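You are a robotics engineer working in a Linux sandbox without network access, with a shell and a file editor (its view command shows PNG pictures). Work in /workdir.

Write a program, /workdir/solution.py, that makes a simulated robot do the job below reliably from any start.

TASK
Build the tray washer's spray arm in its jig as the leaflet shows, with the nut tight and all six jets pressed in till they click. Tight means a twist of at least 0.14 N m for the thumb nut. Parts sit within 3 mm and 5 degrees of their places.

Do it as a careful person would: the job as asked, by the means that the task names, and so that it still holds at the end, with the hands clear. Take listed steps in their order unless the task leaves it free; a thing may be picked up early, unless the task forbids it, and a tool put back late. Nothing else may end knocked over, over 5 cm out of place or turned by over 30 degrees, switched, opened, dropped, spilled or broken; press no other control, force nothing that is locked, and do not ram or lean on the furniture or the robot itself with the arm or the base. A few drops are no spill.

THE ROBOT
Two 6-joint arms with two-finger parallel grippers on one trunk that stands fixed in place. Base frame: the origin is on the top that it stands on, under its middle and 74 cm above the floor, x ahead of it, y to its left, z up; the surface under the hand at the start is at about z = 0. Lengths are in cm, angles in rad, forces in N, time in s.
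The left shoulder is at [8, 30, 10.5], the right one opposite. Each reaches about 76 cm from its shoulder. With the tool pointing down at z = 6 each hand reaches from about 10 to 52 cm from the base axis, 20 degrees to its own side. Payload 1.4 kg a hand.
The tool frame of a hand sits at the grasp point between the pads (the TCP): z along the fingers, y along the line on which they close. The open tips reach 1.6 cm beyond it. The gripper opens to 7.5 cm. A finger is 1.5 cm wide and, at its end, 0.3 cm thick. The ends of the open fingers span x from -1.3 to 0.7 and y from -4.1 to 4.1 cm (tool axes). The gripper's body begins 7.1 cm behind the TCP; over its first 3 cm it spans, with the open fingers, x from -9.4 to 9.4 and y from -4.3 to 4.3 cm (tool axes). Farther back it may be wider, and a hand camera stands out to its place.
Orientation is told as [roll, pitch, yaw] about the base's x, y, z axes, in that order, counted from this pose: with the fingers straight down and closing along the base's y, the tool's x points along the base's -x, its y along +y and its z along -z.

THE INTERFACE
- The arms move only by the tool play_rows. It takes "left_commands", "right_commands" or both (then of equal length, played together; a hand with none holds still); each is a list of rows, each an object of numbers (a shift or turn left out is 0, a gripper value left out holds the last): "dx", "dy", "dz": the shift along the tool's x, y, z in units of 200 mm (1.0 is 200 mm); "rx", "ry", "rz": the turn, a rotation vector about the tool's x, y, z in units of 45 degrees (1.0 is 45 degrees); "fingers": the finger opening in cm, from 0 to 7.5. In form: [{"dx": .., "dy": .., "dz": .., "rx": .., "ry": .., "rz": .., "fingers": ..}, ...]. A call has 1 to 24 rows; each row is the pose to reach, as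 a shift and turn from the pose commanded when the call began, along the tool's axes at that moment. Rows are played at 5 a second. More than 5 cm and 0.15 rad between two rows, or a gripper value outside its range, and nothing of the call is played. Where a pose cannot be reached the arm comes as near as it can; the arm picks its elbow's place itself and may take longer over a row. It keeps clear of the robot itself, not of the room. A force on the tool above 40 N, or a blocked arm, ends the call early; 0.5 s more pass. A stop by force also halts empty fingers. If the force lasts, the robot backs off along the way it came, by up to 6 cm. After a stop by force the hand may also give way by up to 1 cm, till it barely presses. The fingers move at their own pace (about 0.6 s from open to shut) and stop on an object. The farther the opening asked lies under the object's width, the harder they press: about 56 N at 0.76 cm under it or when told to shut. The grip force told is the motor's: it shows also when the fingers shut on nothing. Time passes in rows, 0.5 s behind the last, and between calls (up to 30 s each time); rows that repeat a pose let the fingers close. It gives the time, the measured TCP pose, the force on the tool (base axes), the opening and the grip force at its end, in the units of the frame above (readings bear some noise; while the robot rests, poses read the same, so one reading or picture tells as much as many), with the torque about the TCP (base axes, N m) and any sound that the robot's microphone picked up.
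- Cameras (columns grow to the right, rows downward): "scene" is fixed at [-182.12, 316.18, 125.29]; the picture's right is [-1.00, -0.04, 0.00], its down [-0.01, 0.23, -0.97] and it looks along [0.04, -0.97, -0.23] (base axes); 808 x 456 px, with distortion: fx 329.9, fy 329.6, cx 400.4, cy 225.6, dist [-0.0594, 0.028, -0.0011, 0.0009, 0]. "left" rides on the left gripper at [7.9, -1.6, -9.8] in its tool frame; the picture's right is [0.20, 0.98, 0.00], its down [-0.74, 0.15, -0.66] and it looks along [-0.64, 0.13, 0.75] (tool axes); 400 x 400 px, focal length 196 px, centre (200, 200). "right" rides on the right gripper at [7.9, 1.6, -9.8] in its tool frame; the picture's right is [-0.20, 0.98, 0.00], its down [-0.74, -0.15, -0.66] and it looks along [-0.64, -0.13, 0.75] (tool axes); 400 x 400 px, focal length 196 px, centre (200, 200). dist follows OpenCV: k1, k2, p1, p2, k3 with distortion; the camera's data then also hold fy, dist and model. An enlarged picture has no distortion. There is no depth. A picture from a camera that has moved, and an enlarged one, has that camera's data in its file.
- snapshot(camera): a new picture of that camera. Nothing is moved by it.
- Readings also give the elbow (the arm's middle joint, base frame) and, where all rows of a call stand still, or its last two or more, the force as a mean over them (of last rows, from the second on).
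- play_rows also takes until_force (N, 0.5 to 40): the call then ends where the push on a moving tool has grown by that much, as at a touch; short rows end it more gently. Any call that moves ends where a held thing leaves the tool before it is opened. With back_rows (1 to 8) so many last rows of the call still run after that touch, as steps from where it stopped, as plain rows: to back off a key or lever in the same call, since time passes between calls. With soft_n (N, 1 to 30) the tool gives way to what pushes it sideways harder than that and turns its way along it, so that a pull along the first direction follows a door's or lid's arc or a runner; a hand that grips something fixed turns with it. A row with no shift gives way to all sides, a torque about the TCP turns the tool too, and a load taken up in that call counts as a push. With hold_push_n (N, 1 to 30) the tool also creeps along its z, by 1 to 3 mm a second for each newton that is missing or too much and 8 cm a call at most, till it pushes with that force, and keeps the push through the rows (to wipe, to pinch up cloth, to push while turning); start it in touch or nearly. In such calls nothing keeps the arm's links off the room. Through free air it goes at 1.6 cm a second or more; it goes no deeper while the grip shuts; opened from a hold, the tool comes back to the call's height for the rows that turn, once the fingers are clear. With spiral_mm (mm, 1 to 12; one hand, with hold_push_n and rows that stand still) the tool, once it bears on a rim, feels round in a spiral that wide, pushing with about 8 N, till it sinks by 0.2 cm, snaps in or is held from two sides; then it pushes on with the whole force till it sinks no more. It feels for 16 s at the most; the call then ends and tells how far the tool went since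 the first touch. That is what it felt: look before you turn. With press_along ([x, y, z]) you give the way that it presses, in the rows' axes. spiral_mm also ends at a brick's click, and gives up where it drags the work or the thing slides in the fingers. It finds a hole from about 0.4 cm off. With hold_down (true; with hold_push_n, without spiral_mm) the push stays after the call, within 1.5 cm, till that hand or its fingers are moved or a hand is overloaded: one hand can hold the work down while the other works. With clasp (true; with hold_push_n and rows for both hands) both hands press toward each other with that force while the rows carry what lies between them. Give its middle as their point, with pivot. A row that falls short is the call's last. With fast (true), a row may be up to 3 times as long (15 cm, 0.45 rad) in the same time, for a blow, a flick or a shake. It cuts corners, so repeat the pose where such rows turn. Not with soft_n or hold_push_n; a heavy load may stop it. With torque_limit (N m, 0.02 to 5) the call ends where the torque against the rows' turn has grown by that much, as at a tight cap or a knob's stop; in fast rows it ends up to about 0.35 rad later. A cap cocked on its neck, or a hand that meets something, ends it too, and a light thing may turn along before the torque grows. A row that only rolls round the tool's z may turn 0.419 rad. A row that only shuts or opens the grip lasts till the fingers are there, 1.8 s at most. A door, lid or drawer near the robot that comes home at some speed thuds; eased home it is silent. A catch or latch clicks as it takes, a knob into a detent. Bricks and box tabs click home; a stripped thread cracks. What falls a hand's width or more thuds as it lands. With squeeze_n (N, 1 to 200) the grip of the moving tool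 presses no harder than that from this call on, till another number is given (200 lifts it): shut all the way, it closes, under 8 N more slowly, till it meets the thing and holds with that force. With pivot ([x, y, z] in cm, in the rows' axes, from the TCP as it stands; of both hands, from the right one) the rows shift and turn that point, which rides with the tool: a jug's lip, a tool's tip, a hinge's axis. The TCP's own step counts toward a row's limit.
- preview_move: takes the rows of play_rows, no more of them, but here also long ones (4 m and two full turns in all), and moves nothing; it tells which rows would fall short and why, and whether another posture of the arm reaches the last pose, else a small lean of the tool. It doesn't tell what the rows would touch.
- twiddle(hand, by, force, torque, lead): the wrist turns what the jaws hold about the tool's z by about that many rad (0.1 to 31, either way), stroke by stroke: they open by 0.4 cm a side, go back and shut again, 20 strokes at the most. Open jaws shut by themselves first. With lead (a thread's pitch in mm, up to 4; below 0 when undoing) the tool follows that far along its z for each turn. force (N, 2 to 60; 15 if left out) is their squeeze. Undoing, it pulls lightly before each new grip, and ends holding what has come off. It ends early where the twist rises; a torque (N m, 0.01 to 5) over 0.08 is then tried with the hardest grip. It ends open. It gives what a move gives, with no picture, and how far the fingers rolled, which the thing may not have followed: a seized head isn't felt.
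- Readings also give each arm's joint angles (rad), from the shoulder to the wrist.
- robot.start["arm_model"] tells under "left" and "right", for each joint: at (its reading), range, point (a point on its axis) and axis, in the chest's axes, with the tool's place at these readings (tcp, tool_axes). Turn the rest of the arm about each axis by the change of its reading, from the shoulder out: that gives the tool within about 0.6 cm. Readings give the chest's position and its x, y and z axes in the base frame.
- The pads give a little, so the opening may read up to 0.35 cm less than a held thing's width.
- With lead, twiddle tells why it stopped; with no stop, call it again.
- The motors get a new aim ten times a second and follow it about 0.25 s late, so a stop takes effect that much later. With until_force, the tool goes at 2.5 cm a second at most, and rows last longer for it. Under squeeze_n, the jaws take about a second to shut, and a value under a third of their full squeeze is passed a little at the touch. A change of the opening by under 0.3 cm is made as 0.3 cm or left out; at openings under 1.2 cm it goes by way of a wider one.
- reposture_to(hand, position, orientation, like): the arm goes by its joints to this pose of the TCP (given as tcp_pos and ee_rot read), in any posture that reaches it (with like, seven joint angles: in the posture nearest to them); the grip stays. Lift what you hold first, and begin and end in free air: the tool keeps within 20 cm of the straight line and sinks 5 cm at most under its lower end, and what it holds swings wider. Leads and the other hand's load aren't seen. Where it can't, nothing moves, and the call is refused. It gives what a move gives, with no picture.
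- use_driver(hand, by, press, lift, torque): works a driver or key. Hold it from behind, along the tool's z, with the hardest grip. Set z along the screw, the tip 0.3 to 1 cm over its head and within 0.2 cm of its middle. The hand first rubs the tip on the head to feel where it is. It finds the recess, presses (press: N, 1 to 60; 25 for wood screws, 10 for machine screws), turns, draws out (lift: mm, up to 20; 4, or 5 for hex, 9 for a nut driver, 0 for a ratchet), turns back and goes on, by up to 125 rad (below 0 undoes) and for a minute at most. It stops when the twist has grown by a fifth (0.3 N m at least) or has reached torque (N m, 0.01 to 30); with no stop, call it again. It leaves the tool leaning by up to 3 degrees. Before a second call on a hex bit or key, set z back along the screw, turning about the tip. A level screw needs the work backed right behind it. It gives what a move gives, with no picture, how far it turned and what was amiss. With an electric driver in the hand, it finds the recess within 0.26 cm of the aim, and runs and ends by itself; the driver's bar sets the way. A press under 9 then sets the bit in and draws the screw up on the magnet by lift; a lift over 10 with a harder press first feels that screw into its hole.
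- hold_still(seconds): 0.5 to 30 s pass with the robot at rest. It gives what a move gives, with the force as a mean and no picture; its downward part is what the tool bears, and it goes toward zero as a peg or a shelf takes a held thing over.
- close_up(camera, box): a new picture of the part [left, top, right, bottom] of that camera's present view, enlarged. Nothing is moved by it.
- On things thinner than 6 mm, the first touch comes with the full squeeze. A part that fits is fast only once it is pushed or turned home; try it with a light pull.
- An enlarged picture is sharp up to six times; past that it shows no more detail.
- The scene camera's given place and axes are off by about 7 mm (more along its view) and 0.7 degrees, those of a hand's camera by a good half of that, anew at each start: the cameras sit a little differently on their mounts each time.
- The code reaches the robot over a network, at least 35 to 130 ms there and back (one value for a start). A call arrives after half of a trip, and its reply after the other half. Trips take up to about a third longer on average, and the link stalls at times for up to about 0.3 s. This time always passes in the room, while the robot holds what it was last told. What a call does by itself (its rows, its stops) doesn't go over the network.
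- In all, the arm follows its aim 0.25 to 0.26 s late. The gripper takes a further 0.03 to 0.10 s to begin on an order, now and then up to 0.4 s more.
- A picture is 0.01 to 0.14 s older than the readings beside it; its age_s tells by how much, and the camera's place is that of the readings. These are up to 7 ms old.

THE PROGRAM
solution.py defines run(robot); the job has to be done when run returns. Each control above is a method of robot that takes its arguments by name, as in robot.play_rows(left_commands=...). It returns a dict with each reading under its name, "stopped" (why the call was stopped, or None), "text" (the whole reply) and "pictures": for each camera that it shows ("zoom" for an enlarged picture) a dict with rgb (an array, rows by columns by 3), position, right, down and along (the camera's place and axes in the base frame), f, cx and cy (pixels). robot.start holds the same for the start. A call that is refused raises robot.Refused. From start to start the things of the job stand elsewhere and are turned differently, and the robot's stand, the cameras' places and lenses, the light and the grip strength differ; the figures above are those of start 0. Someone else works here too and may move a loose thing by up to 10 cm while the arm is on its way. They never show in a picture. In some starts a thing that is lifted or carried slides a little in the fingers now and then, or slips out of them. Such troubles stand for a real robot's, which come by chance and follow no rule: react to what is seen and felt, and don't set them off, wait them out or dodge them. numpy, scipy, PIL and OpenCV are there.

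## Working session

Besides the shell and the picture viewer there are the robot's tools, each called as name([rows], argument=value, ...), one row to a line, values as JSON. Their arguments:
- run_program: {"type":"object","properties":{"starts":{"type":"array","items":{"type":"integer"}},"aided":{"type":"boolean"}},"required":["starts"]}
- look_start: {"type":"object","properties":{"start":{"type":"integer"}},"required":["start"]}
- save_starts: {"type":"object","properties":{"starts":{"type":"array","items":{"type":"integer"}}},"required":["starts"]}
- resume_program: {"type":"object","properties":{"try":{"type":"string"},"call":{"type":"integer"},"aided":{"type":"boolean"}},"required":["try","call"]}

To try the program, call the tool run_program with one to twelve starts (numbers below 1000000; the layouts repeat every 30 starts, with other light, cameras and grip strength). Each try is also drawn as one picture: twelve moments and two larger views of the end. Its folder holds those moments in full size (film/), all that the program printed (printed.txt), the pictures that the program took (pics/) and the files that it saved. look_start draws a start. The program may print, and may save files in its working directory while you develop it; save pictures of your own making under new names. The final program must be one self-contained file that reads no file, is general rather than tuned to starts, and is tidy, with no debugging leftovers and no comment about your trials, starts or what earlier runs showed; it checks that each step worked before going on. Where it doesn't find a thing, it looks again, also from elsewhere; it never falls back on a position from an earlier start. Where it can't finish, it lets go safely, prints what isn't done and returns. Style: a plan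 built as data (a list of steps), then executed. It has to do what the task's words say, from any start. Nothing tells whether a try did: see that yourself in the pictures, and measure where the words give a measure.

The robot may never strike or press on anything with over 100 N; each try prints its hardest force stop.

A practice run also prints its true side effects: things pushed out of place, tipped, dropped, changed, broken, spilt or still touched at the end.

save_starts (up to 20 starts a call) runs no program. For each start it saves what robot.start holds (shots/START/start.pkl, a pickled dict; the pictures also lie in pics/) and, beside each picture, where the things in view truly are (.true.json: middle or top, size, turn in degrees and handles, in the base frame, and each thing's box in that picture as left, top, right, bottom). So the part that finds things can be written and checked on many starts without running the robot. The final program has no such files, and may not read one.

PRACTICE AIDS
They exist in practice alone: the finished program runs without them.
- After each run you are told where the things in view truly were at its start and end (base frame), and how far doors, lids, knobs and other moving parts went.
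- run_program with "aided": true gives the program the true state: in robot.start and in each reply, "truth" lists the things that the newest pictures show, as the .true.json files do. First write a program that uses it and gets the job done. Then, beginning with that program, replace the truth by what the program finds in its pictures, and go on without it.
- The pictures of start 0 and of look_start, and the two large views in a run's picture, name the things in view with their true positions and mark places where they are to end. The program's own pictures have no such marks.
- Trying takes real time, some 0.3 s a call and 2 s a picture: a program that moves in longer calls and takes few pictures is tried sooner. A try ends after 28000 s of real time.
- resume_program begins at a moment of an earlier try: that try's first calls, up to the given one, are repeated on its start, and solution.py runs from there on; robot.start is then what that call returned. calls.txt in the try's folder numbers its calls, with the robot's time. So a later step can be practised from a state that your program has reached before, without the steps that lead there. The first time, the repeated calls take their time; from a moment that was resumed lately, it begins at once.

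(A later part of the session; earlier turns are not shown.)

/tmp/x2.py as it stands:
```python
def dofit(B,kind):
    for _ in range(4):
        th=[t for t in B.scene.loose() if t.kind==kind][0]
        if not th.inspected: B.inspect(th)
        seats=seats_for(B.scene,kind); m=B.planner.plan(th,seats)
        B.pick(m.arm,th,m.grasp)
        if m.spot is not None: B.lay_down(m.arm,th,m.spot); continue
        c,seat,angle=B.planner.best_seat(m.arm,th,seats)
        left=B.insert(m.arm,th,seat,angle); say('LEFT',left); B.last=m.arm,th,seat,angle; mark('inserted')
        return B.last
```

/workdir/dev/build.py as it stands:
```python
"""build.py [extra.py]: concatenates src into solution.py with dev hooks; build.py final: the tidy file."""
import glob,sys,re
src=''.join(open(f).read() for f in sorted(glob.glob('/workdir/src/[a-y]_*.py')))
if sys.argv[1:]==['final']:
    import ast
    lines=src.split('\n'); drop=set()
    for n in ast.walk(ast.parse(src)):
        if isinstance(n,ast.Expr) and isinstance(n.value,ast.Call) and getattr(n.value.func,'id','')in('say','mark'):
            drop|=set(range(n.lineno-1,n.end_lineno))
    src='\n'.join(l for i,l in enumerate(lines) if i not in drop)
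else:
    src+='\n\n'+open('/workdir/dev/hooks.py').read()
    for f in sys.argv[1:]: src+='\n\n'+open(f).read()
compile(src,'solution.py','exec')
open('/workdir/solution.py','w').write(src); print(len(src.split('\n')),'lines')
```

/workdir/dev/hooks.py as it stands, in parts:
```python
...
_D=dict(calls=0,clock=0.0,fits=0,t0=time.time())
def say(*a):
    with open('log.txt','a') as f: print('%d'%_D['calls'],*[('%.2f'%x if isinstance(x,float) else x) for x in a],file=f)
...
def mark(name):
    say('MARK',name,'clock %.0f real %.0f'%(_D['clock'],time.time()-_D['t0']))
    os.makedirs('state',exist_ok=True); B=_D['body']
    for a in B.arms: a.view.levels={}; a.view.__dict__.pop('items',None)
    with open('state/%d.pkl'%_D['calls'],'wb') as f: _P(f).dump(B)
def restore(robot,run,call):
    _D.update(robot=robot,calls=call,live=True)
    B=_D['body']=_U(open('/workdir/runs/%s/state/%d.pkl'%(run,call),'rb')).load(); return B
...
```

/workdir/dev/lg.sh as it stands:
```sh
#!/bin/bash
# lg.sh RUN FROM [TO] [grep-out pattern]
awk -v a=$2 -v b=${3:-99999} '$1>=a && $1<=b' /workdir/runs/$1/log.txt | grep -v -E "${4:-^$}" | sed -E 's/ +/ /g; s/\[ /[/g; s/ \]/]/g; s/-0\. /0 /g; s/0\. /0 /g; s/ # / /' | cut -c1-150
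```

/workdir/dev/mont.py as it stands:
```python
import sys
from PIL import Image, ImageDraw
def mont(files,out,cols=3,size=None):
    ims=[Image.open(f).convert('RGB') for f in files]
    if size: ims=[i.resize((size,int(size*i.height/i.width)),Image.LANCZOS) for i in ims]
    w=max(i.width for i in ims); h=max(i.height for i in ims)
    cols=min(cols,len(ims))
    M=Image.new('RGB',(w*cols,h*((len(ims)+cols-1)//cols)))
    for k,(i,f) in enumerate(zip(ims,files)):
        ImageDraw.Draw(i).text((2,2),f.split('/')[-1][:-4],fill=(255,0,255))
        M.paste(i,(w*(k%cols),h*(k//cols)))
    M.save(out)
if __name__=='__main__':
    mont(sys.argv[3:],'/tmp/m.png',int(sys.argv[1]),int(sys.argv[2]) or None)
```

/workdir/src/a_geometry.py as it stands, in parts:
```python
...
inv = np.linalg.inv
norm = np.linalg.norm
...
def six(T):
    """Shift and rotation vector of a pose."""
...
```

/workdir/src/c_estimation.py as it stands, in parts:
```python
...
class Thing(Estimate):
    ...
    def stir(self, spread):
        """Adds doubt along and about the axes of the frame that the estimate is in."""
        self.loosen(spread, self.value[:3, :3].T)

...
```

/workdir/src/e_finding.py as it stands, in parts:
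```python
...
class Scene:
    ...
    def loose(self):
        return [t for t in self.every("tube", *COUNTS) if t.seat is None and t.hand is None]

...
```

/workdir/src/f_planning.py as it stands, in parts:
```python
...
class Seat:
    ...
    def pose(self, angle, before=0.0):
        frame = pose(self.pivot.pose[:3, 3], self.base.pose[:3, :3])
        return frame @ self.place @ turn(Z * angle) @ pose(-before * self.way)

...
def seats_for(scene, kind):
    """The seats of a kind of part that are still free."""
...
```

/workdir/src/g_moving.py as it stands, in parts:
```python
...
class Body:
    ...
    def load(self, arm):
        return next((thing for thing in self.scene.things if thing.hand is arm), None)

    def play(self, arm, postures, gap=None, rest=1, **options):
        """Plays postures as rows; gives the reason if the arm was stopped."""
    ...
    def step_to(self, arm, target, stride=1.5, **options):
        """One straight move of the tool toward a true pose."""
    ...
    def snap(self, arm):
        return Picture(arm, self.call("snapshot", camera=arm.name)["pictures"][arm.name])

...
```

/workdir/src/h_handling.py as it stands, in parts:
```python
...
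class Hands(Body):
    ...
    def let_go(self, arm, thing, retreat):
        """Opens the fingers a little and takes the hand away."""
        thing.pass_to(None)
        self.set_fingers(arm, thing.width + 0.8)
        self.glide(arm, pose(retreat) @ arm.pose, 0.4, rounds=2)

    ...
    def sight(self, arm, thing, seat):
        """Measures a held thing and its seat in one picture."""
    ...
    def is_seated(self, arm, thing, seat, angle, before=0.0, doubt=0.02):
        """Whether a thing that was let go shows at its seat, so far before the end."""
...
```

View /tmp/m.png

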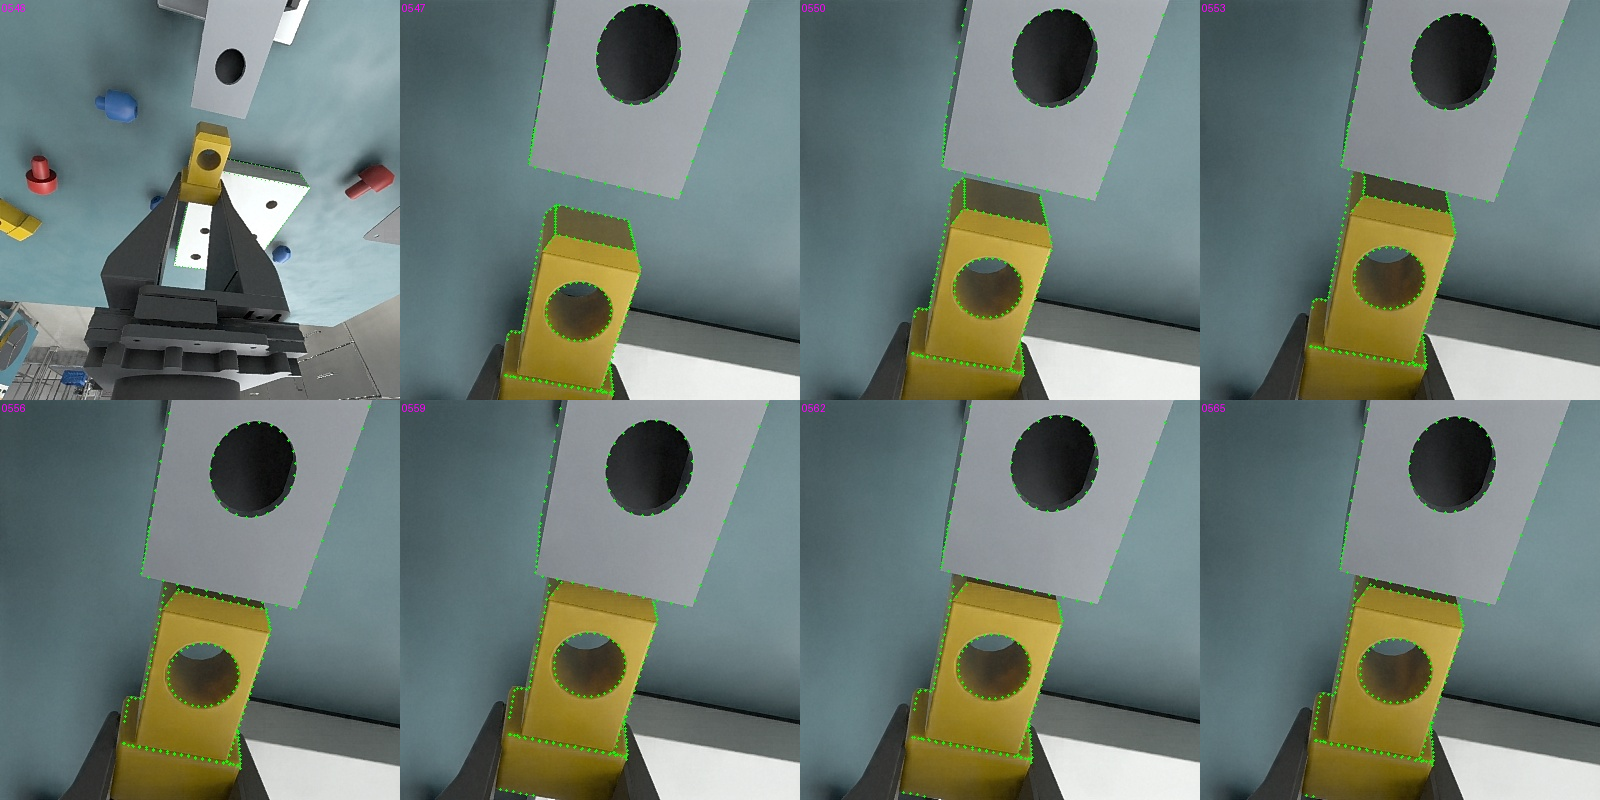

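```bash
cd /workdir && cat > /tmp/x5.py <<'EOF'
def run(robot):
    try:
        B=restore(robot,'025_start0',565)
        arm=[a for a in B.arms if B.load(a)][0]; th=B.load(arm); seat=min(seats_for(B.scene,'stopper'),key=lambda s:norm(s.pose(0)[:3,3]-th.middle))
        def tool(b): return seat.pose(0,b)@inv(th.value)
        d=seat.direction
        def left(): return (tool(0)-arm.pose)[:3,3]@d
        for k in range(40):
            b=left()
            miss=(tool(b)-arm.pose)[:3,3]
            slack=np.clip(miss,-.08,.08)*(b<3.1)
            B.heard=''
            s=B.step_to(arm,pose(-slack)@tool(b-.3))
            say('left %.2f'%left(),six(inv(tool(left()))@arm.pose),arm.force,s,arm.gap,[x for x in B.heard.split('\n') if not x.startswith(('left','right','chest','clock'))])
            if s or -arm.force@d>27: break
        B.sight(arm,th,seat); mark('x')
    except Exception: print(traceback.format_exc()[-600:])
EOF
python dev/build.py /tmp/x2.py /tmp/x5.py
```

```text
1850 lines
```

resume_program(try="025_start0", call=565)

```text
start 0: the program ran to its end; ended at 746 s after 41 calls; force stops 0; side effects: spray end1 is still touched; picture: runs/026_start0/film.png
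truly, at the start (base frame, cm): spray tube middle [11.8, 1.8, 1.3], turned 87.0 degrees; end stopper middle [51.2, 44.3, 1.0], turned 132.0 degrees; end stopper middle [38.3, -16.0, 1.0], turned 174.0 degrees; thumb nut middle [44.9, -27.0, 0.8], turned 40.0 degrees; blue jet middle [38.9, 29.6, 1.0], turned -179.0 degrees; blue jet middle [35.2, 45.2, 1.0], turned -163.0 degrees; blue jet middle [34.9, 39.1, 1.0], turned -56.0 degrees; red jet middle [45.9, 37.0, 1.1], turned -100.0 degrees; jet holder middle [27.5, 40.0, 1.2], turned -90.0 degrees; leaflet middle [59.7, -0.3, 13.3], turned -91.0 degrees
truly, at the end (base frame, cm): brass axle middle [32.5, 8.8, 4.7], turned -90.0 degrees; bearing ring middle [32.5, 8.9, 3.3], turned -69.0 degrees; spray tube middle [32.5, 8.8, 5.2], turned 90.0 degrees; end stopper middle [32.6, 26.0, 5.1], turned 90.0 degrees; thumb nut middle [32.5, 8.7, 7.4], turned -83.0 degrees; blue jet middle [38.9, 29.6, 1.0], turned -179.0 degrees; jet holder middle [27.5, 40.0, 1.2], turned -90.0 degrees; leaflet middle [59.7, -0.3, 13.3], turned -91.0 degrees
```

```bash
cd /workdir && dev/lg.sh 026_start0 0 9999 | cut -c1-130
```

```text
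566 left 3.39 [0 0.12 0.08 0 0 -0.] [0.1 1.2 -0.3] None 2.52 []
567 left 3.06 [0 0.07 0.06 0 0 0.] [1.5 1.5 -0.1] None 2.52 []
568 left 2.91 [0 0.05 0.08 0 0 0.] [0.3 1.8 0.2] None 2.52 []
569 left 2.87 [0 0.04 0.01 0 -0.02 -0.] [1.9 2.6 -0.1] None 2.52 []
570 left 2.83 [0 0.05 0.02 0 -0.02 -0.] [0.3 2.2 1.2] None 2.52 []
571 left 2.79 [0 0.05 0.03 0 -0.02 -0.] [1.3 2.2 1.1] None 2.52 []
572 left 2.78 [0 0.08 0.03 0 -0.02 -0.] [-0.9 3.4 0.3] None 2.52 []
573 left 2.75 [0 0.03 0.06 0.01 -0.01 -0.] [2.2 6.1 3.3] None 2.52 []
574 left 2.70 [0 0.02 0.1 0 -0.01 -0.] [-5. 5.5 1.3] None 2.52 []
575 left 2.68 [0 0.03 0.06 0 -0.01 -0.] [-1.9 6.8 1.3] None 2.52 []
576 left 2.64 [0 0.01 0.07 0 -0.01 -0.] [-1. 7.5 2.] None 2.52 []
577 left 2.59 [0 0 0.07 0 -0.01 -0.] [0.2 8.4 1.7] None 2.52 []
578 left 2.55 [0 0.01 0.09 0 -0.01 -0.01] [0.1 10.8 2.1] None 2.52 []
579 left 2.53 [0 0 0.09 0 -0.01 -0.] [-3.1 11.6 3.] None 2.52 []
580 left 2.52 [0 0 0.1 0 -0.01 -0.] [-1.5 12.1 1.8] None 2.52 []
581 left 2.46 [0 -0.05 0.08 0 -0.02 0.] [1.1 11.5 3.3] None 2.52 []
582 left 2.45 [0 -0.03 0.1 0 -0.02 0.] [-2.7 11. 2.9] None 2.52 []
583 left 2.43 [0 -0.04 0.09 0 -0.01 0.] [-3.3 12.7 2.6] None 2.52 []
584 left 2.41 [0 0.01 0.09 0 -0.01 -0.] [-3.1 13.9 3.4] None 2.52 []
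585 left 2.33 [0 -0.02 0.13 0 -0.01 -0.] [0.1 13.6 4.8] None 2.52 []
586 left 2.29 [0 -0.04 0.14 0 -0.01 -0.] [0.3 15.9 4.1] None 2.52 []
587 left 2.25 [0 -0.03 0.14 0 -0.01 -0.] [-1.3 14.3 3.8] None 2.52 []
588 left 1.99 [0 -0.03 0.1 0 -0.01 -0.] [-1.2 14.6 3.1] None 2.52 []
589 left 1.46 [0 -0.05 0.08 0 0.01 0.] [-0.5 14.1 2.8] None 2.52 []
590 left 1.29 [0 -0.04 0.07 0 0 0.01] [-0.3 13.7 2.2] None 2.52 []
591 left 1.01 [0 -0.01 0.04 0 0 -0.] [0.3 14.8 2.2] None 2.52 []
592 left 0.64 [0 -0.04 0.04 0 0 -0.] [-1.1 15.1 0.6] None 2.52 []
593 left 0.40 [0 -0.01 0 0 0 -0.01] [-0.3 15.3 2.1] None 2.52 []
594 left 0.08 [0 -0.03 -0.09 0 0 -0.] [-0.4 14.3 2.1] None 2.52 []
595 left -0.22 [0 -0.02 -0.18 0.01 0 -0.] [-0.4 15.9 3.] None 2.52 []
596 left -0.53 [0 -0.01 -0.21 0.01 0 0.] [-2.5 16. 0.8] None 2.52 []
597 left -0.56 [0 -0.02 -0.2 0 0 0.] [-3.7 16.8 2.3] None 2.52 []
598 left -0.59 [0 -0.02 -0.19 0 0 0.] [-2.4 18.5 2.6] None 2.52 []
599 left -0.64 [0 -0.03 -0.17 0 -0.01 0.] [-2.7 20.6 3.1] None 2.52 []
600 left -0.68 [0 -0.03 -0.19 0 -0.02 0.] [-1.2 22. 5.9] None 2.52 []
601 left -0.71 [0 -0.03 -0.18 0 -0.02 0.] [-1.7 23.3 5.9] None 2.52 []
602 left -0.73 [0 -0.03 -0.17 0 -0.02 0.] [-2.7 23.8 5.7] None 2.52 []
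603 left -0.74 [0 -0.03 -0.14 0 -0.02 0.] [-0.4 24.8 7.1] None 2.52 []
604 left -0.76 [0 -0.02 0 0 -0.02 0.] [-2. 24.4 7.9] None 2.52 []
605 left -0.78 [0 0.02 0.11 0 -0.01 -0.] [-1.8 26.5 6.4] None 2.52 []
606 fit stopper q 0.96 ev 160/177 strain 2.9 [0 0.01 0.01 0.01 -0.35 0.36]
606 fit tube q 0.64 ev 445/766 strain 15.0 [-0.11 0.27 0.08 -0.13 -0.48 -0.37]
606 MARK x clock 746 real 99
```

```bash
cd /workdir
cat > /tmp/x5.py <<'EOF'
def run(robot):
    try:
        B=restore(robot,'026_start0',606)
        arm=[a for a in B.arms if B.load(a)][0]; th=B.load(arm); seat=min(seats_for(B.scene,'stopper'),key=lambda s:norm(s.pose(0)[:3,3]-th.middle))
        def tool(b): return seat.pose(0,b)@inv(th.value)
        d=seat.direction
        def left(): return (tool(0)-arm.pose)[:3,3]@d
        for k in range(14):
            if -arm.force@d<3: break
            b=left(); miss=(tool(b)-arm.pose)[:3,3]; slack=np.clip(miss,-.08,.08)
            s=B.step_to(arm,pose(-slack)@tool(b+.6))
            say('left %.2f'%left(),six(inv(tool(left()))@arm.pose),arm.force,s,arm.gap)
        B.let_go(arm,th,2*Z-d*.5)
        seat.base.stir((.1,.1,.05,.003,.003,.005))
        B.is_seated(arm,th,seat,0,doubt=.2); th.seat=seat; mark('stopper')
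        for t in B.scene.loose(): say(t.kind,t.middle)
        arm,th,seat,angle=dofit(B,'blue jet')
    except Exception: print(traceback.format_exc()[-600:])
EOF
python dev/build.py /tmp/x2.py /tmp/x5.py
```

```text
1851 lines
```

resume_program(try="026_start0", call=606)

```text
start 0: the program ran to its end; ended at 842 s after 83 calls; force stops 0; side effects: spray jet3 is still touched; picture: runs/027_start0/film.png
truly, at the start (base frame, cm): spray tube middle [11.8, 1.8, 1.3], turned 87.0 degrees; end stopper middle [51.2, 44.3, 1.0], turned 132.0 degrees; end stopper middle [38.3, -16.0, 1.0], turned 174.0 degrees; thumb nut middle [44.9, -27.0, 0.8], turned 40.0 degrees; blue jet middle [38.9, 29.6, 1.0], turned -179.0 degrees; blue jet middle [35.2, 45.2, 1.0], turned -163.0 degrees; blue jet middle [34.9, 39.1, 1.0], turned -56.0 degrees; red jet middle [45.9, 37.0, 1.1], turned -100.0 degrees; jet holder middle [27.5, 40.0, 1.2], turned -90.0 degrees; leaflet middle [59.7, -0.3, 13.3], turned -91.0 degrees
truly, at the end (base frame, cm): brass axle middle [32.5, 9.0, 4.6], turned -90.0 degrees; bearing ring middle [32.5, 9.0, 3.2], turned -69.0 degrees; spray tube middle [32.5, 9.0, 5.1], turned 90.0 degrees; end stopper middle [51.2, 44.3, 1.0], turned 132.0 degrees; thumb nut middle [32.5, 9.0, 7.3], turned -83.0 degrees; blue jet middle [38.9, 29.6, 1.0], turned -179.0 degrees; blue jet middle [18.7, 44.3, 1.0], turned -99.0 degrees; blue jet middle [35.2, 45.2, 1.0], turned -163.0 degrees; blue jet middle [32.5, 3.4, 7.7], turned 180.0 degrees; red jet middle [45.9, 37.0, 1.1], turned -100.0 degrees; jet holder middle [27.5, 40.0, 1.2], turned -90.0 degrees; leaflet middle [59.7, -0.3, 13.3], turned -91.0 degrees
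```

```bash
cd /workdir && dev/lg.sh 027_start0 0 9999 'route|fit (jig|holder)' | cut -c1-125; python dev/mont.py 6 300 $(ls runs/027_start0/fits/*.jpg | head -n 18)
```

```text
607 left -0.94 [0 0.05 0.37 0 0 0.] [-3.3 20.1 6.7] None 2.52
608 left -0.84 [0 0.07 0.39 0 0.01 0.] [-1.4 15.6 6.6] None 2.52
609 left -0.75 [0 0.07 0.36 -0.01 0.02 0.] [-1.6 13.2 3.] None 2.52
610 left -0.68 [0 0.09 0.36 -0.01 0.03 0.] [-0.4 10.1 1.5] None 2.52
611 left -0.61 [0 0.09 0.32 -0.01 0.03 0.] [2.4 9.6 0.2] None 2.52
612 left -0.57 [0 0.14 0.3 -0.01 0.03 0.] [1.3 7.2 -1.9] None 2.52
613 left -0.52 [0 0.15 0.24 -0.01 0.03 0.] [0.3 4.1 -2.] None 2.52
614 left -0.49 [0 0.22 0.02 -0.01 0.03 0.] [-0.6 2.6 -5.5] None 2.52
617 fit stopper q 0.96 ev 257/276 strain 0.2 [-0.1 -0.06 -0.01 -0.01 -0.06 0.06]
617 fit tube q 1.00 ev 715/716 strain 0.4 [0 -0.07 0 -0.13 0.03 0.11]
617 seated True [-0.05 0.01 0 0 0 -0.]
617 MARK stopper clock 756 real 60
617 stopper [50.58 44.08 0.94]
617 blue jet [34.45 38.92 0.95]
617 blue jet [34.93 44.95 0.95]
617 blue jet [38.59 29.46 0.95]
617 blue jet [18.42 44.17 0.95]
617 red jet [16.26 31.43 1.1]
617 red jet [45.63 37.09 1.1]
620 ['blue jet 0.82 300', 'blue jet 0.33 119', 'blue jet 0.16 344', 'blue jet 0.14 165']
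620 fit blue jet q 0.82 ev 658/827 strain 7.3 [0 -0.14 0.31 0.03 -0.34 3.94]
620 fit blue jet q 0.82 ev 662/801 strain 0.2 [0 -0.14 -0.08 -0.9 1.19 3.88]
620 plan blue jet [34.6 38.82 0.96] take [0.31 inf] home [1.93 1.64] direct inf
623 fit blue jet q 0.82 ev 733/924 strain 6.0 [-0.2 -0.05 0.24 0.53 0.37 -0.03]
626 fit blue jet q 0.81 ev 803/1039 strain 3.9 [-0.08 -0.03 0.16 0.53 0.29 -0.1]
631 fit blue jet q 0.84 ev 936/1149 strain 3.9 [-0.08 0 0.19 0.39 0.28 -0.08]
632 at grasp [0.01 0.02 0.08 0 0 0.]
633 grip blue jet 1.84 1.91 [-0.01 0 -0.08 0 0 -0.]
635 fit blue jet q 0.76 ev 658/877 strain 1.6 [-0.04 0.04 0.12 0.29 0.8 0.13]
637 fit blue jet q 0.78 ev 662/924 strain 0.5 [0 0.02 0.06 0.03 0.25 0.08]
640 adv left 0.25 lead 0.00 [0.02 -0.03 0.01 0 0 0.] [0.9 -0.4 0.2]
641 adv left 0.11 lead 0.16 [0.09 -0.07 0.04 0 0 0.] [-0.1 -0.3 2.]
642 adv left 0.09 lead 0.44 [0.08 -0.07 0.03 0 0 0.] [-0.6 0.6 3.6]
643 adv left 0.07 lead 0.71 [0.06 -0.04 0.03 0 0 0.01] [-1.3 -0.5 6.4]
648 fit blue jet q 0.82 ev 649/917 strain 1.7 [-0.24 0.24 0.12 0.5 -0.12 -0.38]
648 plan blue jet [18.65 15.51 0.96] take [0.04 0.08] home [1.54 1.64] direct 1.72
654 fit blue jet q 0.72 ev 673/915 strain 10.4 [-0.44 -0.34 0.3 0.37 0.41 0.11]
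656 fit blue jet q 0.67 ev 616/895 strain 3.8 [-0.17 -0.22 0.07 0.16 0.02 -0.01]
661 fit blue jet q 0.62 ev 562/824 strain 3.5 [-0.15 -0.16 0.08 0.2 -0.12 -0.05]
662 at grasp [0.03 -0.03 0.08 0 0 -0.]
663 grip blue jet 1.78 1.91 [-0.03 0 -0.08 0 0 -0.]
665 fit blue jet q 0.69 ev 471/713 strain 1.0 [-0.05 -0.01 -0.08 -0.08 0.39 0.3]
669 fit blue jet q 0.71 ev 474/716 strain 25.1 [0.14 0.06 -0.03 2.13 -3.96 0.19]
670 fit tube q 0.90 ev 693/781 strain 2.1 [0.04 0.05 -0.09 0.3 0.07 0.3]
671 fit blue jet q 0.70 ev 464/620 strain 10.9 [0.06 0.04 -0.02 1.39 -1.49 0.09]
671 fit tube q 0.97 ev 428/445 strain 1.6 [0.02 -0.01 -0.04 0.12 -0.32 0.04]
674 fit blue jet q 0.71 ev 473/619 strain 7.7 [0.03 0.03 -0.02 1.09 -0.96 -0.]
674 fit tube q 1.00 ev 462/463 strain 0.1 [0.01 0 -0.02 0.04 -0.05 0.04]
674 miss 0.05
675 fit blue jet q 0.71 ev 471/608 strain 4.9 [0.03 0.02 -0.01 0.76 -0.74 0.05]
675 fit tube q 1.00 ev 462/463 strain 0.1 [0 0 -0.01 0.02 -0.03 0.04]
675 miss 0.05
678 fit blue jet q 0.71 ev 468/617 strain 3.6 [0.02 0.02 0 0.62 -0.56 -0.05]
678 fit tube q 1.00 ev 479/480 strain 0.1 [0 -0.01 -0.04 -0.03 -0.02 0.04]
678 miss 0.09
681 fit blue jet q 0.70 ev 468/617 strain 2.5 [0.01 0.01 -0.01 0.48 -0.43 0.12]
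681 fit tube q 1.00 ev 520/502 strain 0.5 [0.06 0.01 0.02 0.08 -0.07 -0.02]
681 miss 0.03
681 aim [-0.01 -0.03 -0.02 0 0 0.] [0.04 0.1 0.09 0.01 0.01 0.01]
681 MARK aimed clock 834 real 117
682 adv left 1.16 lead 0.30 [0 -0.01 0 0.01 0.01 0.] [-0.2 2.5 2.]
683 adv left 1.15 lead 0.59 [0.01 -0.01 0.01 0.01 0.01 0.] [-0.3 -0.8 3.7]
684 adv left 1.15 lead 0.89 [0.01 -0.01 0.01 0 0.01 -0.] [-1.5 -2.1 3.3]
685 adv left 1.13 lead 1.18 [0 -0.03 0 0 0 -0.] [-1.4 0.1 3.]
686 adv left 1.13 lead 1.47 [0.02 -0.02 0.02 0 0.01 -0.] [-1.9 0.9 4.6]
687 adv left 1.08 lead 1.72 [0.04 -0.03 0.04 0 0.01 0.] [-2.4 1.7 4.8]
688 adv left 1.07 lead 2.02 [0.04 0.01 0.04 0.01 0.01 0.01] [-2.5 1.6 6.9]
689 LEFT 1.07
689 MARK inserted clock 842 real 128
```

View /tmp/m.png

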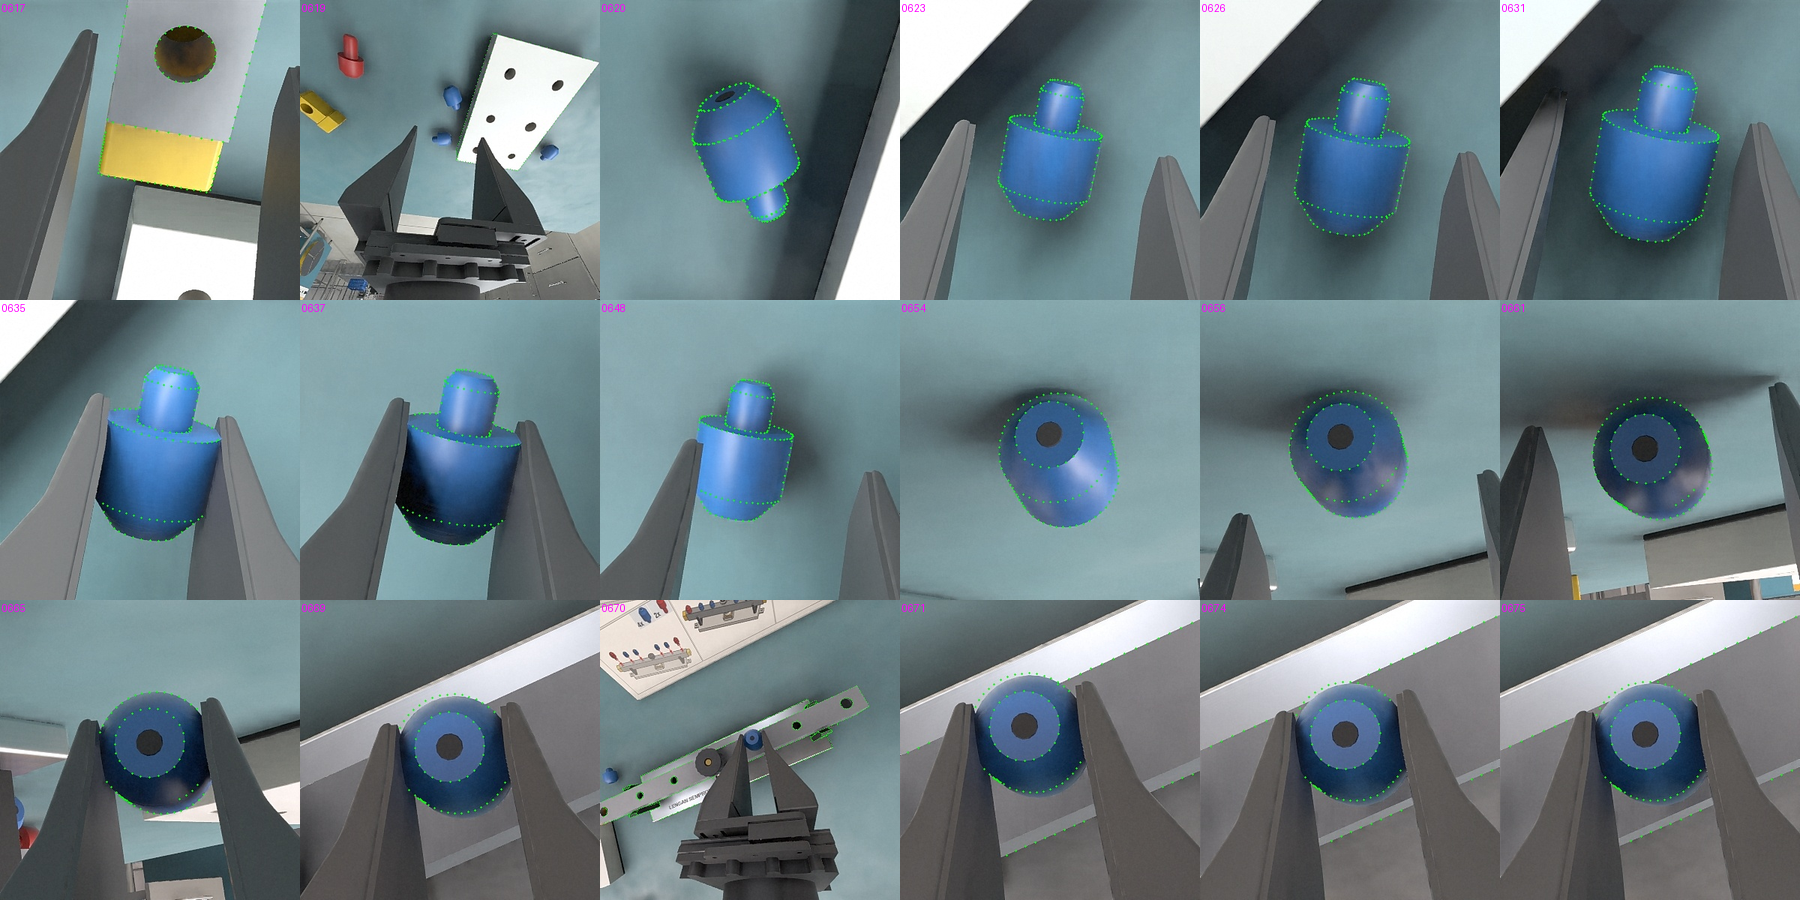

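```bash
cd /workdir && cat > /tmp/x5.py <<'EOF'
def tr(B,*words):
    for t in _D.get('truth',[]):
        if any(w in str(t.get('name',t)) for w in words): say('T',{k:v for k,v in t.items() if k not in('size',)})
def run(robot):
    try:
        B=restore(robot,'027_start0',689); arm,th,seat,angle=B.last
        def tool(b): return seat.pose(angle,b)@inv(th.value)
        d=seat.direction
        def left(): return (tool(0)-arm.pose)[:3,3]@d
        B.snap(arm); tr(B,'tube','blue')
        B.heard=''
        s=B.play(arm,[arm.joints],rest=2,hold_push_n=12,spiral_mm=4,press_along=(arm.pose[:3,:3].T@d).tolist())
        say('left %.2f'%left(),six(inv(tool(left()))@arm.pose),arm.force,s,arm.gap,[x for x in B.heard.split('\n') if not x.startswith(('left','right','chest'))])
        B.snap(arm); tr(B,'tube','blue')
        B.sight(arm,th,seat); mark('x')
    except Exception: print(traceback.format_exc()[-600:])
EOF
python dev/build.py /tmp/x2.py /tmp/x5.py
```

```text
1849 lines
```

resume_program(try="027_start0", call=689, aided=true)

```text
start 0: the program ran to its end; ended at 860 s after 4 calls; force stops 0; side effects: spray jet3 is still touched; picture: runs/028_start0/film.png
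truly, at the start (base frame, cm): spray tube middle [11.8, 1.8, 1.3], turned 87.0 degrees; end stopper middle [51.2, 44.3, 1.0], turned 132.0 degrees; end stopper middle [38.3, -16.0, 1.0], turned 174.0 degrees; thumb nut middle [44.9, -27.0, 0.8], turned 40.0 degrees; blue jet middle [38.9, 29.6, 1.0], turned -179.0 degrees; blue jet middle [35.2, 45.2, 1.0], turned -163.0 degrees; blue jet middle [34.9, 39.1, 1.0], turned -56.0 degrees; red jet middle [45.9, 37.0, 1.1], turned -100.0 degrees; jet holder middle [27.5, 40.0, 1.2], turned -90.0 degrees; leaflet middle [59.7, -0.3, 13.3], turned -91.0 degrees
truly, at the end (base frame, cm): brass axle middle [32.5, 9.0, 4.6], turned -90.0 degrees; spray tube middle [32.5, 9.0, 5.1], turned 90.0 degrees; end stopper middle [51.2, 44.3, 1.0], turned 132.0 degrees; end stopper middle [32.6, 26.2, 5.1], turned 90.0 degrees; thumb nut middle [32.5, 9.0, 7.3], turned -83.0 degrees; blue jet middle [38.9, 29.6, 1.0], turned -179.0 degrees; blue jet middle [32.5, 3.5, 7.2], turned 179.0 degrees; red jet middle [16.6, 31.7, 1.1], turned 68.0 degrees; red jet middle [45.9, 37.0, 1.1], turned -100.0 degrees; jet holder middle [27.5, 40.0, 1.2], turned -90.0 degrees; leaflet middle [59.7, -0.3, 13.3], turned -91.0 degrees
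```

```bash
cd /workdir && cut -c1-330 runs/028_start0/log.txt | grep -v "1.0\]"; sed -n 2p runs/028_start0/replies.txt | cut -c1-1200
```

```text
690 T {'name': 'spray tube', 'centre': [32.5, 9.0, 5.1], 'yaw': 90.0, 'tilt': 0, 'foot_top_z': [3.8, 6.4]}
690 T {'name': 'blue jet', 'centre': [32.5, 3.4, 7.7], 'yaw': 180.0, 'tilt': 5, 'foot_top_z': [6.3, 9.2]}
691 left 0.44 [-0.12  0.14 -0.11  0.01  0.08  0.05] [ 4.6 -3.   7.6] None 1.76 ['clock: 860.0', 'the right tool went since the first touch: [-0.13, 0.1, -0.62]']
692 T {'name': 'spray tube', 'centre': [32.5, 9.0, 5.1], 'yaw': 90.0, 'tilt': 0, 'foot_top_z': [3.8, 6.4]}
692 T {'name': 'blue jet', 'centre': [32.5, 3.5, 7.2], 'yaw': 179.0, 'tilt': 1, 'foot_top_z': [5.8, 8.6]}
693    fit blue jet q 0.65 ev 443/608 strain 2.0 [ 0.01  0.01  0.    0.49 -0.24  0.11]
693    fit tube q 1.00 ev 421/673 strain 12.1 [-0.28  0.   -0.07  0.14  0.39 -0.49]
693 MARK x clock 860 real 111
691 play_rows {'right_commands': 3, 'hold_push_n': 12, 'spiral_mm': 4, 'press_along': [-0.6941165072600349, -0.04084601801763036, 0.7187029130045539]} clock: 860.0 | left_tcp_pos: [19.12, 45.08, 15.01] | left_ee_rot: [0.005, 0.005, 0.85] | left_force: [0.4, -0.1, 0.1] | left_mean force: [-0.18, -0.34, -0.2] | left_ft_torque: [0.05, -0.02, 0.0] | left_finger_gap: 2.74 | left_finger_force: 0.0 | left_joint angles: [-0.85, -0.099, 0.0, 1.82, 1.424, 1.576, -0.002] | left_elbow: [5.61, 29.5, 36.81] | right_tcp_pos: [33.74, 2.43, 8.54] | right_ee_rot: [0.187, 0.839, 3.014] | right_force: [4.6, -3.0, 7.6] | right_mean force: [-3.87, 0.98, 9.06] | right_ft_torque: [-0.03, -0.04, 0.06] | right_finger_gap: 1.76 | right_finger_force: 56.1 | right_joint angles: [1.232, 0.578, 0.0, 1.6, 1.007, 2.426, -1.677] | right_elbow: [11.42, -14.5, 32.62] | right joints allow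 a turn about the tool's z of: [3.84, -0.349] | the right tool went since the first touch: [-0.13, 0.1, -0.62] | chest position: [0.01, 0.03, 10.5] | chest axes: [[1.0, 0.0, 0.0001], [0.0, 1.0, 0.0], [-0.0001, 0.0, 1.0]]
```

```bash
cd /workdir && cat > /tmp/x6.py <<'EOF'
def tr(B,*words):
    for t in _D.get('truth',[]):
        if any(w in t['name'] for w in words) and t['centre'][2]>2: say('T',*[v for k,v in t.items() if k not in('size',)])
def extra(B):
    r=[x for x in B.heard.split('\n') if not x.startswith(('left','right','chest','clock'))]; B.heard=''; return r
EOF
cat > /tmp/x5.py <<'EOF'
def run(robot):
    try:
        B=restore(robot,'028_start0',693); arm,th,seat,angle=B.last
        d=seat.direction; ref=arm.pose
        def tool(b): return pose(b*d)@ref
        def gone(): return (arm.pose-ref)[:3,3]@d
        for k in range(14):
            b=gone(); miss=(tool(b)-arm.pose)[:3,3]; slack=np.clip(miss,-.08,.08); B.heard=''
            s=B.step_to(arm,pose(-slack)@tool(b+.4))
            say('gone %.2f'%gone(),six(inv(tool(gone()))@arm.pose),arm.force,s,arm.gap,extra(B))
            if s or -arm.force@d>28: break
        B.snap(arm); tr(B,'tube','blue')
        mark('x')
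    except Exception: print(traceback.format_exc()[-600:])
EOF
python dev/build.py /tmp/x2.py /tmp/x6.py /tmp/x5.py
```

```text
1854 lines
```

resume_program(try="028_start0", call=693, aided=true)

```text
start 0: the program ran to its end; ended at 873 s after 15 calls; force stops 0; side effects: spray jet3 is still touched; picture: runs/029_start0/film.png
truly, at the start (base frame, cm): spray tube middle [11.8, 1.8, 1.3], turned 87.0 degrees; end stopper middle [51.2, 44.3, 1.0], turned 132.0 degrees; end stopper middle [38.3, -16.0, 1.0], turned 174.0 degrees; thumb nut middle [44.9, -27.0, 0.8], turned 40.0 degrees; blue jet middle [38.9, 29.6, 1.0], turned -179.0 degrees; blue jet middle [35.2, 45.2, 1.0], turned -163.0 degrees; blue jet middle [34.9, 39.1, 1.0], turned -56.0 degrees; red jet middle [45.9, 37.0, 1.1], turned -100.0 degrees; jet holder middle [27.5, 40.0, 1.2], turned -90.0 degrees; leaflet middle [59.7, -0.3, 13.3], turned -91.0 degrees
truly, at the end (base frame, cm): brass axle middle [32.5, 9.0, 4.6], turned -90.0 degrees; spray tube middle [32.5, 9.0, 5.1], turned 90.0 degrees; end stopper middle [51.2, 44.3, 1.0], turned 132.0 degrees; thumb nut middle [32.5, 9.0, 7.3], turned -83.0 degrees; blue jet middle [38.9, 29.6, 1.0], turned -179.0 degrees; blue jet middle [18.7, 44.3, 1.0], turned -99.0 degrees; blue jet middle [35.2, 45.2, 1.0], turned -163.0 degrees; blue jet middle [32.5, 3.5, 6.9], turned 180.0 degrees; red jet middle [45.9, 37.0, 1.1], turned -100.0 degrees; jet holder middle [27.5, 40.0, 1.2], turned -90.0 degrees; leaflet middle [59.7, -0.3, 13.3], turned -91.0 degrees
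```

```bash
cd /workdir && dev/lg.sh 029_start0 0 9999
```

```text
694 gone 0.02 [-0.01 0 -0.01 0 0.01 -0.] [2.3 -0.9 9.5] None 1.76 []
695 gone 0.05 [-0.02 0 -0.03 0 0.01 0.] [2.5 1. 10.1] None 1.76 []
696 gone 0.10 [-0.03 0.05 -0.03 0.01 0.01 0.01] [1.6 0.8 11.2] None 1.76 []
697 gone 0.13 [-0.04 0.03 -0.05 0 0.01 0.] [0.1 -1.9 13.1] None 1.76 []
698 gone 0.21 [-0.03 0.04 -0.04 0 0.01 0.] [0.1 -0.1 13.7] None 1.76 []
699 gone 0.36 [-0.02 0.05 -0.02 0 0.01 -0.] [-0.7 -0.6 14.2] None 1.76 []
700 gone 0.44 [-0.02 0.05 -0.02 0 0.01 -0.] [-2.3 2. 16.] None 1.76 ['heard: snap']
701 gone 0.47 [-0.02 0.07 -0.02 0 0.01 -0.] [-1.4 -1.2 16.2] None 1.76 []
702 gone 0.50 [-0.02 0.07 -0.02 0 0.01 -0.] [-1.3 -2.1 17.1] None 1.76 []
703 gone 0.51 [-0.01 0.08 -0.02 0 0.01 -0.] [-1.7 -0.8 18.7] None 1.76 []
704 gone 0.55 [-0.02 0.09 -0.02 0 0.01 -0.] [-1.3 0.5 19.8] None 1.76 []
705 gone 0.58 [-0.02 0.08 -0.03 0 0.01 -0.] [-2.1 2.2 21.] None 1.76 []
706 gone 0.58 [-0.01 0.12 -0.01 0 0.01 -0.] [-2.1 0.4 21.8] None 1.76 []
707 gone 0.62 [-0.02 0.15 -0.02 0 0.01 0.] [-2.6 -0.5 22.5] None 1.76 []
708 T spray tube [32.5, 9.0, 5.1] 90.00 0 [3.8, 6.4]
708 T blue jet [32.5, 3.5, 6.9] 180.00 3 [5.5, 8.3]
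708 MARK x clock 873 real 51
```

```bash
cd /workdir
for r in runs/011_start* runs/017_start*; do echo $r $(stat -c %y $r/solution.py | cut -c12-19) $(stat -c %y $r/calls.txt | cut -c12-19) $(ls -t $r/pics/*.png | tail -n 1 | xargs stat -c %y | cut -c12-19) $(ls -t $r/pics/*.png | head -n 1 | xargs stat -c %y | cut -c12-19) $(wc -l < $r/calls.txt); done; du -sh runs; df -h /workdir | tail -n 1
```

```text
runs/011_start0 08:15:00 00:00:00 00:00:00 00:00:00 52
runs/011_start1 08:14:59 00:00:00 00:00:00 00:00:00 52
runs/011_start2 08:14:44 00:00:00 00:00:00 00:00:00 52
runs/011_start3 08:14:41 00:00:00 00:00:00 00:00:00 52
runs/011_start4 08:14:44 00:00:00 00:00:00 00:00:00 52
runs/011_start5 08:14:42 00:00:00 00:00:00 00:00:00 52
runs/011_start6 08:15:00 00:00:00 00:00:00 00:00:00 52
runs/011_start7 08:15:01 00:00:00 00:00:00 00:00:00 52
runs/017_start0 09:16:06 00:00:00 00:00:00 00:00:00 236
runs/017_start1 09:16:06 00:00:00 00:00:00 00:00:00 238
runs/017_start4 09:16:05 00:00:00 00:00:00 00:00:00 216
runs/017_start7 09:16:06 00:00:00 00:00:00 00:00:00 241
929M	runs
/dev/vda        252G  2.5G   79G   4% /
```

```bash
cd /workdir && sed -n '570,572p' runs/026_start0/calls.txt | cut -c1-400; cat dev/lib.py dev/lib2.py; cat dev/dry.py /tmp/t7.py; ls /tmp/scene_*.pkl
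```

```text
570 712.9 s play_rows
571 713.9 s play_rows
572 714.8 s play_rows
import pickle,time,glob,sys,os,json
for f in sorted(glob.glob('/workdir/src/[a-y]_*.py')): exec(compile(open(f).read(),f,'exec'))
say=print if os.environ.get("V") else lambda *a:0
np.set_printoptions(precision=2,suppress=True,linewidth=200)
def draw(p,items,sc=1,gamma=.75):
    im=cv2.resize((255*(p.rgb/255.)**gamma).astype(np.uint8),None,fx=sc,fy=sc,interpolation=cv2.INTER_CUBIC)
    for S,T,bl in items:
        e=Edges(p,S,None,T,bl)
        for u in e.pixels: cv2.circle(im,tuple(np.round((u+0.5)*sc-0.5).astype(int)),0 if sc==1 else 1,(0,255,0),-1)
    return im
def save(ims,cols=1,f='/tmp/m.png',size=None):
    ims=[cv2.resize(i,(size,size*i.shape[0]//i.shape[1]),interpolation=cv2.INTER_AREA) if size else i for i in ims]
    while len(ims)%cols: ims.append(0*ims[0])
    cv2.imwrite(f,np.vstack([np.hstack(ims[i:i+cols]) for i in range(0,len(ims),cols)])[:,:,::-1])
def load(run):
    log=pickle.load(open(run+'/log.pkl','rb')); st=log[0][2]; B=Scene(st); A={a.name:a for a in B.arms}
    P=[Picture(A[h],st['pictures'][h]) for h in A]; Zs=[]; truth={}
    for n,kw,r in log:
        if 'left_tcp_pos' in r:
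            for a in A.values(): a.note(r)
        for t in r.get('truth',[]): truth[(t['name'],tuple(t['centre']))]=t
        if n in('snapshot','close_up'): (P if n=='snapshot' else Zs).append(Picture(A[kw['camera']],list(r['pictures'].values())[0]))
    return B,A,P,Zs,list(truth.values())

NAMES={'spray tube':'tube','end stopper':'stopper','thumb nut':'nut','jet holder':'holder','bearing ring':'ring'}
def compare(S,truth):
    out=[]; used=set()
    for t in truth:
        k=NAMES.get(t['name'],t['name']); k='axle' if 'axle' in k else k; c=S.every(k)
        if not c: out.append('MISSING %s %s'%(k,t['centre'])); continue
        b=min(c,key=lambda x:norm(x.middle-t['centre'])); d=b.middle-t['centre']
        if norm(d)>4: out.append('MISSING %s %s'%(k,t['centre'])); continue
        used.add(b); ax=b.pose[:3,2] if 'jet' in k else -b.pose[:3,0] if k=='stopper' else b.pose[:3,1] if k=='leaflet' else b.pose[:3,0]
        per={'tube':180,'holder':180,'leaflet':180,'axle':90}.get(k,360); e=(np.degrees(np.arctan2(ax[1],ax[0]))-t['yaw']+per/2)%per-per/2
        out.append('%s %.1f,%.1f,%.1f%s'%(k[:4],*d,'' if k in('ring','nut') else '/%.0f'%e))
    out+=['EXTRA %s %s'%(x.kind,x.middle) for x in S.things if x not in used and x.kind not in('jig','pole','foot')]
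    return '; '.join(out)
exec(open('/workdir/dev/lib.py').read())
_s=say
exec(compile(open('/workdir/dev/hooks.py').read(),'hooks','exec'))
say=_s; Scene.fit=_fit; _D['robot']=None
_U.find_class=lambda s,m,n: globals()[n] if m.startswith('<') or m=='__main__' else pickle.Unpickler.find_class(s,m,n)
def state(run,call): return _U(open('/workdir/runs/%s/state/%d.pkl'%(run,call),'rb')).load()
import re
def pictures(run,B,first=1):
    """call number -> Picture, rebuilt from replies.txt and pics/ (play state is tracked by fresh readings)"""
    d='/workdir/runs/%s/'%run; A={a.name:a for a in B.arms}; out={}
    files=sorted(f for f in glob.glob(d+'pics/*.png') if not os.path.basename(f).startswith('000'))
    play={h:0. for h in A}; j0={}; gap={}
    for l in open(d+'replies.txt'):
        n,c=l.split()[:2]
        if 'left_tcp_pos' in l:
            for h in A:
                q=eval(re.search(h+r'_joint angles: (\[.*?\])',l).group(1))[0]; play[h]=np.clip(play[h]-q+j0.get(h,q),-Arm.PLAY,Arm.PLAY); j0[h]=q
                gap[h]=float(re.search(h+r'_finger_gap: (\S+)',l).group(1))
        if c in('snapshot','close_up'):
            h=re.search(r"'camera': '(\w+)'",l).group(1); f=files.pop(0); J=json.load(open(f[:-3]+'json'))
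            J['rgb']=cv2.imread(f)[:,:,::-1]; p=Picture(A[h],J); p.play=play[h]; p.gap=gap[h]; out[int(n)]=p
    return out
exec(open('/workdir/dev/lib.py').read())
def gd(th,g):
    T=th.pose@g.tool; return 'lean %.2f w%.1f'%(np.arcsin(T[2,0]),g.width)
for n in sys.argv[1:]:
    S,truth=pickle.load(open(f'/tmp/scene_{n}.pkl','rb'))
    for t in S.things: t.shape=SHAPES[t.kind]
    P=Planner(S); out=[]; t0=time.time()
    for th in S.loose():
        if S.floor(th.middle)>0 and th.kind!='tube':
            tb=grasps(th.kind); take={a:P.at_places(a,th,th.pose[None],tb)[0]+[g.cost for g in tb] for a in S.arms}
            m=P.detour(th,take,take); out.append('clear %.1f'%m.cost); th.value=m.spot if m.spot is not None else shift(30,60,1)@LYING
    for kind in ['axle','ring','tube','nut']+['stopper']*2+['blue jet']*4+['red jet']*2:
        c=[t for t in S.loose() if t.kind==kind]
        if not c: out.append('NO '+kind); continue
        th=c[0]; seats=seats_for(S,kind); s=kind[:4]+' '
        for k in range(4):
            m=P.plan(th,seats)
            if m is None: s+='FAIL%s'%th.middle.round(); break
            s+='%s%.1f'%(m.arm.name[0],m.cost)
            if 'jet' in kind and m.spot is None: s+='(%.2f)'%np.arcsin((th.pose@m.grasp.tool)[2,0])
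            if m.spot is None: break
            s+='>'; th.value=m.spot
        best=(0,seats[0],0)
        if m is not None and m.spot is None:
            best=min(((c.min(),st,st.turns[c.argmin()]) for st in seats for c in [P.at_seat(m.arm,th,st,m.grasp.held[None],[m.grasp.width])]),key=lambda e:e[0])
        th.value=best[1].pose(best[2]); th.seat=best[1]; out.append(s)
    print(n,'%.0fs'%(time.time()-t0),'; '.join(out),flush=True)
exec(open('/workdir/dev/lib.py').read())
def boot(run):
    f='/tmp/scene_%s.pkl'%run.split('start')[1]
    S,A,P,Zs,truth=load(run)
    for p in Zs[::-1]: S.measure_fingers(p)
    calibrate_joints(S.belief,S.arms,P); S.find_large(P); S.find_small(P,S.missing())
    for a in S.arms: a.view=None
    for t in S.things: t.shape=None
    pickle.dump((S,truth),open(f,'wb'))
for r in sys.argv[1:]: boot(r)
/tmp/scene_0.pkl
/tmp/scene_1.pkl
/tmp/scene_10.pkl
/tmp/scene_11.pkl
/tmp/scene_12.pkl
/tmp/scene_13.pkl
/tmp/scene_14.pkl
/tmp/scene_2.pkl
/tmp/scene_3.pkl
/tmp/scene_4.pkl
/tmp/scene_5.pkl
/tmp/scene_6.pkl
/tmp/scene_7.pkl
/tmp/scene_8.pkl
/tmp/scene_9.pkl
```

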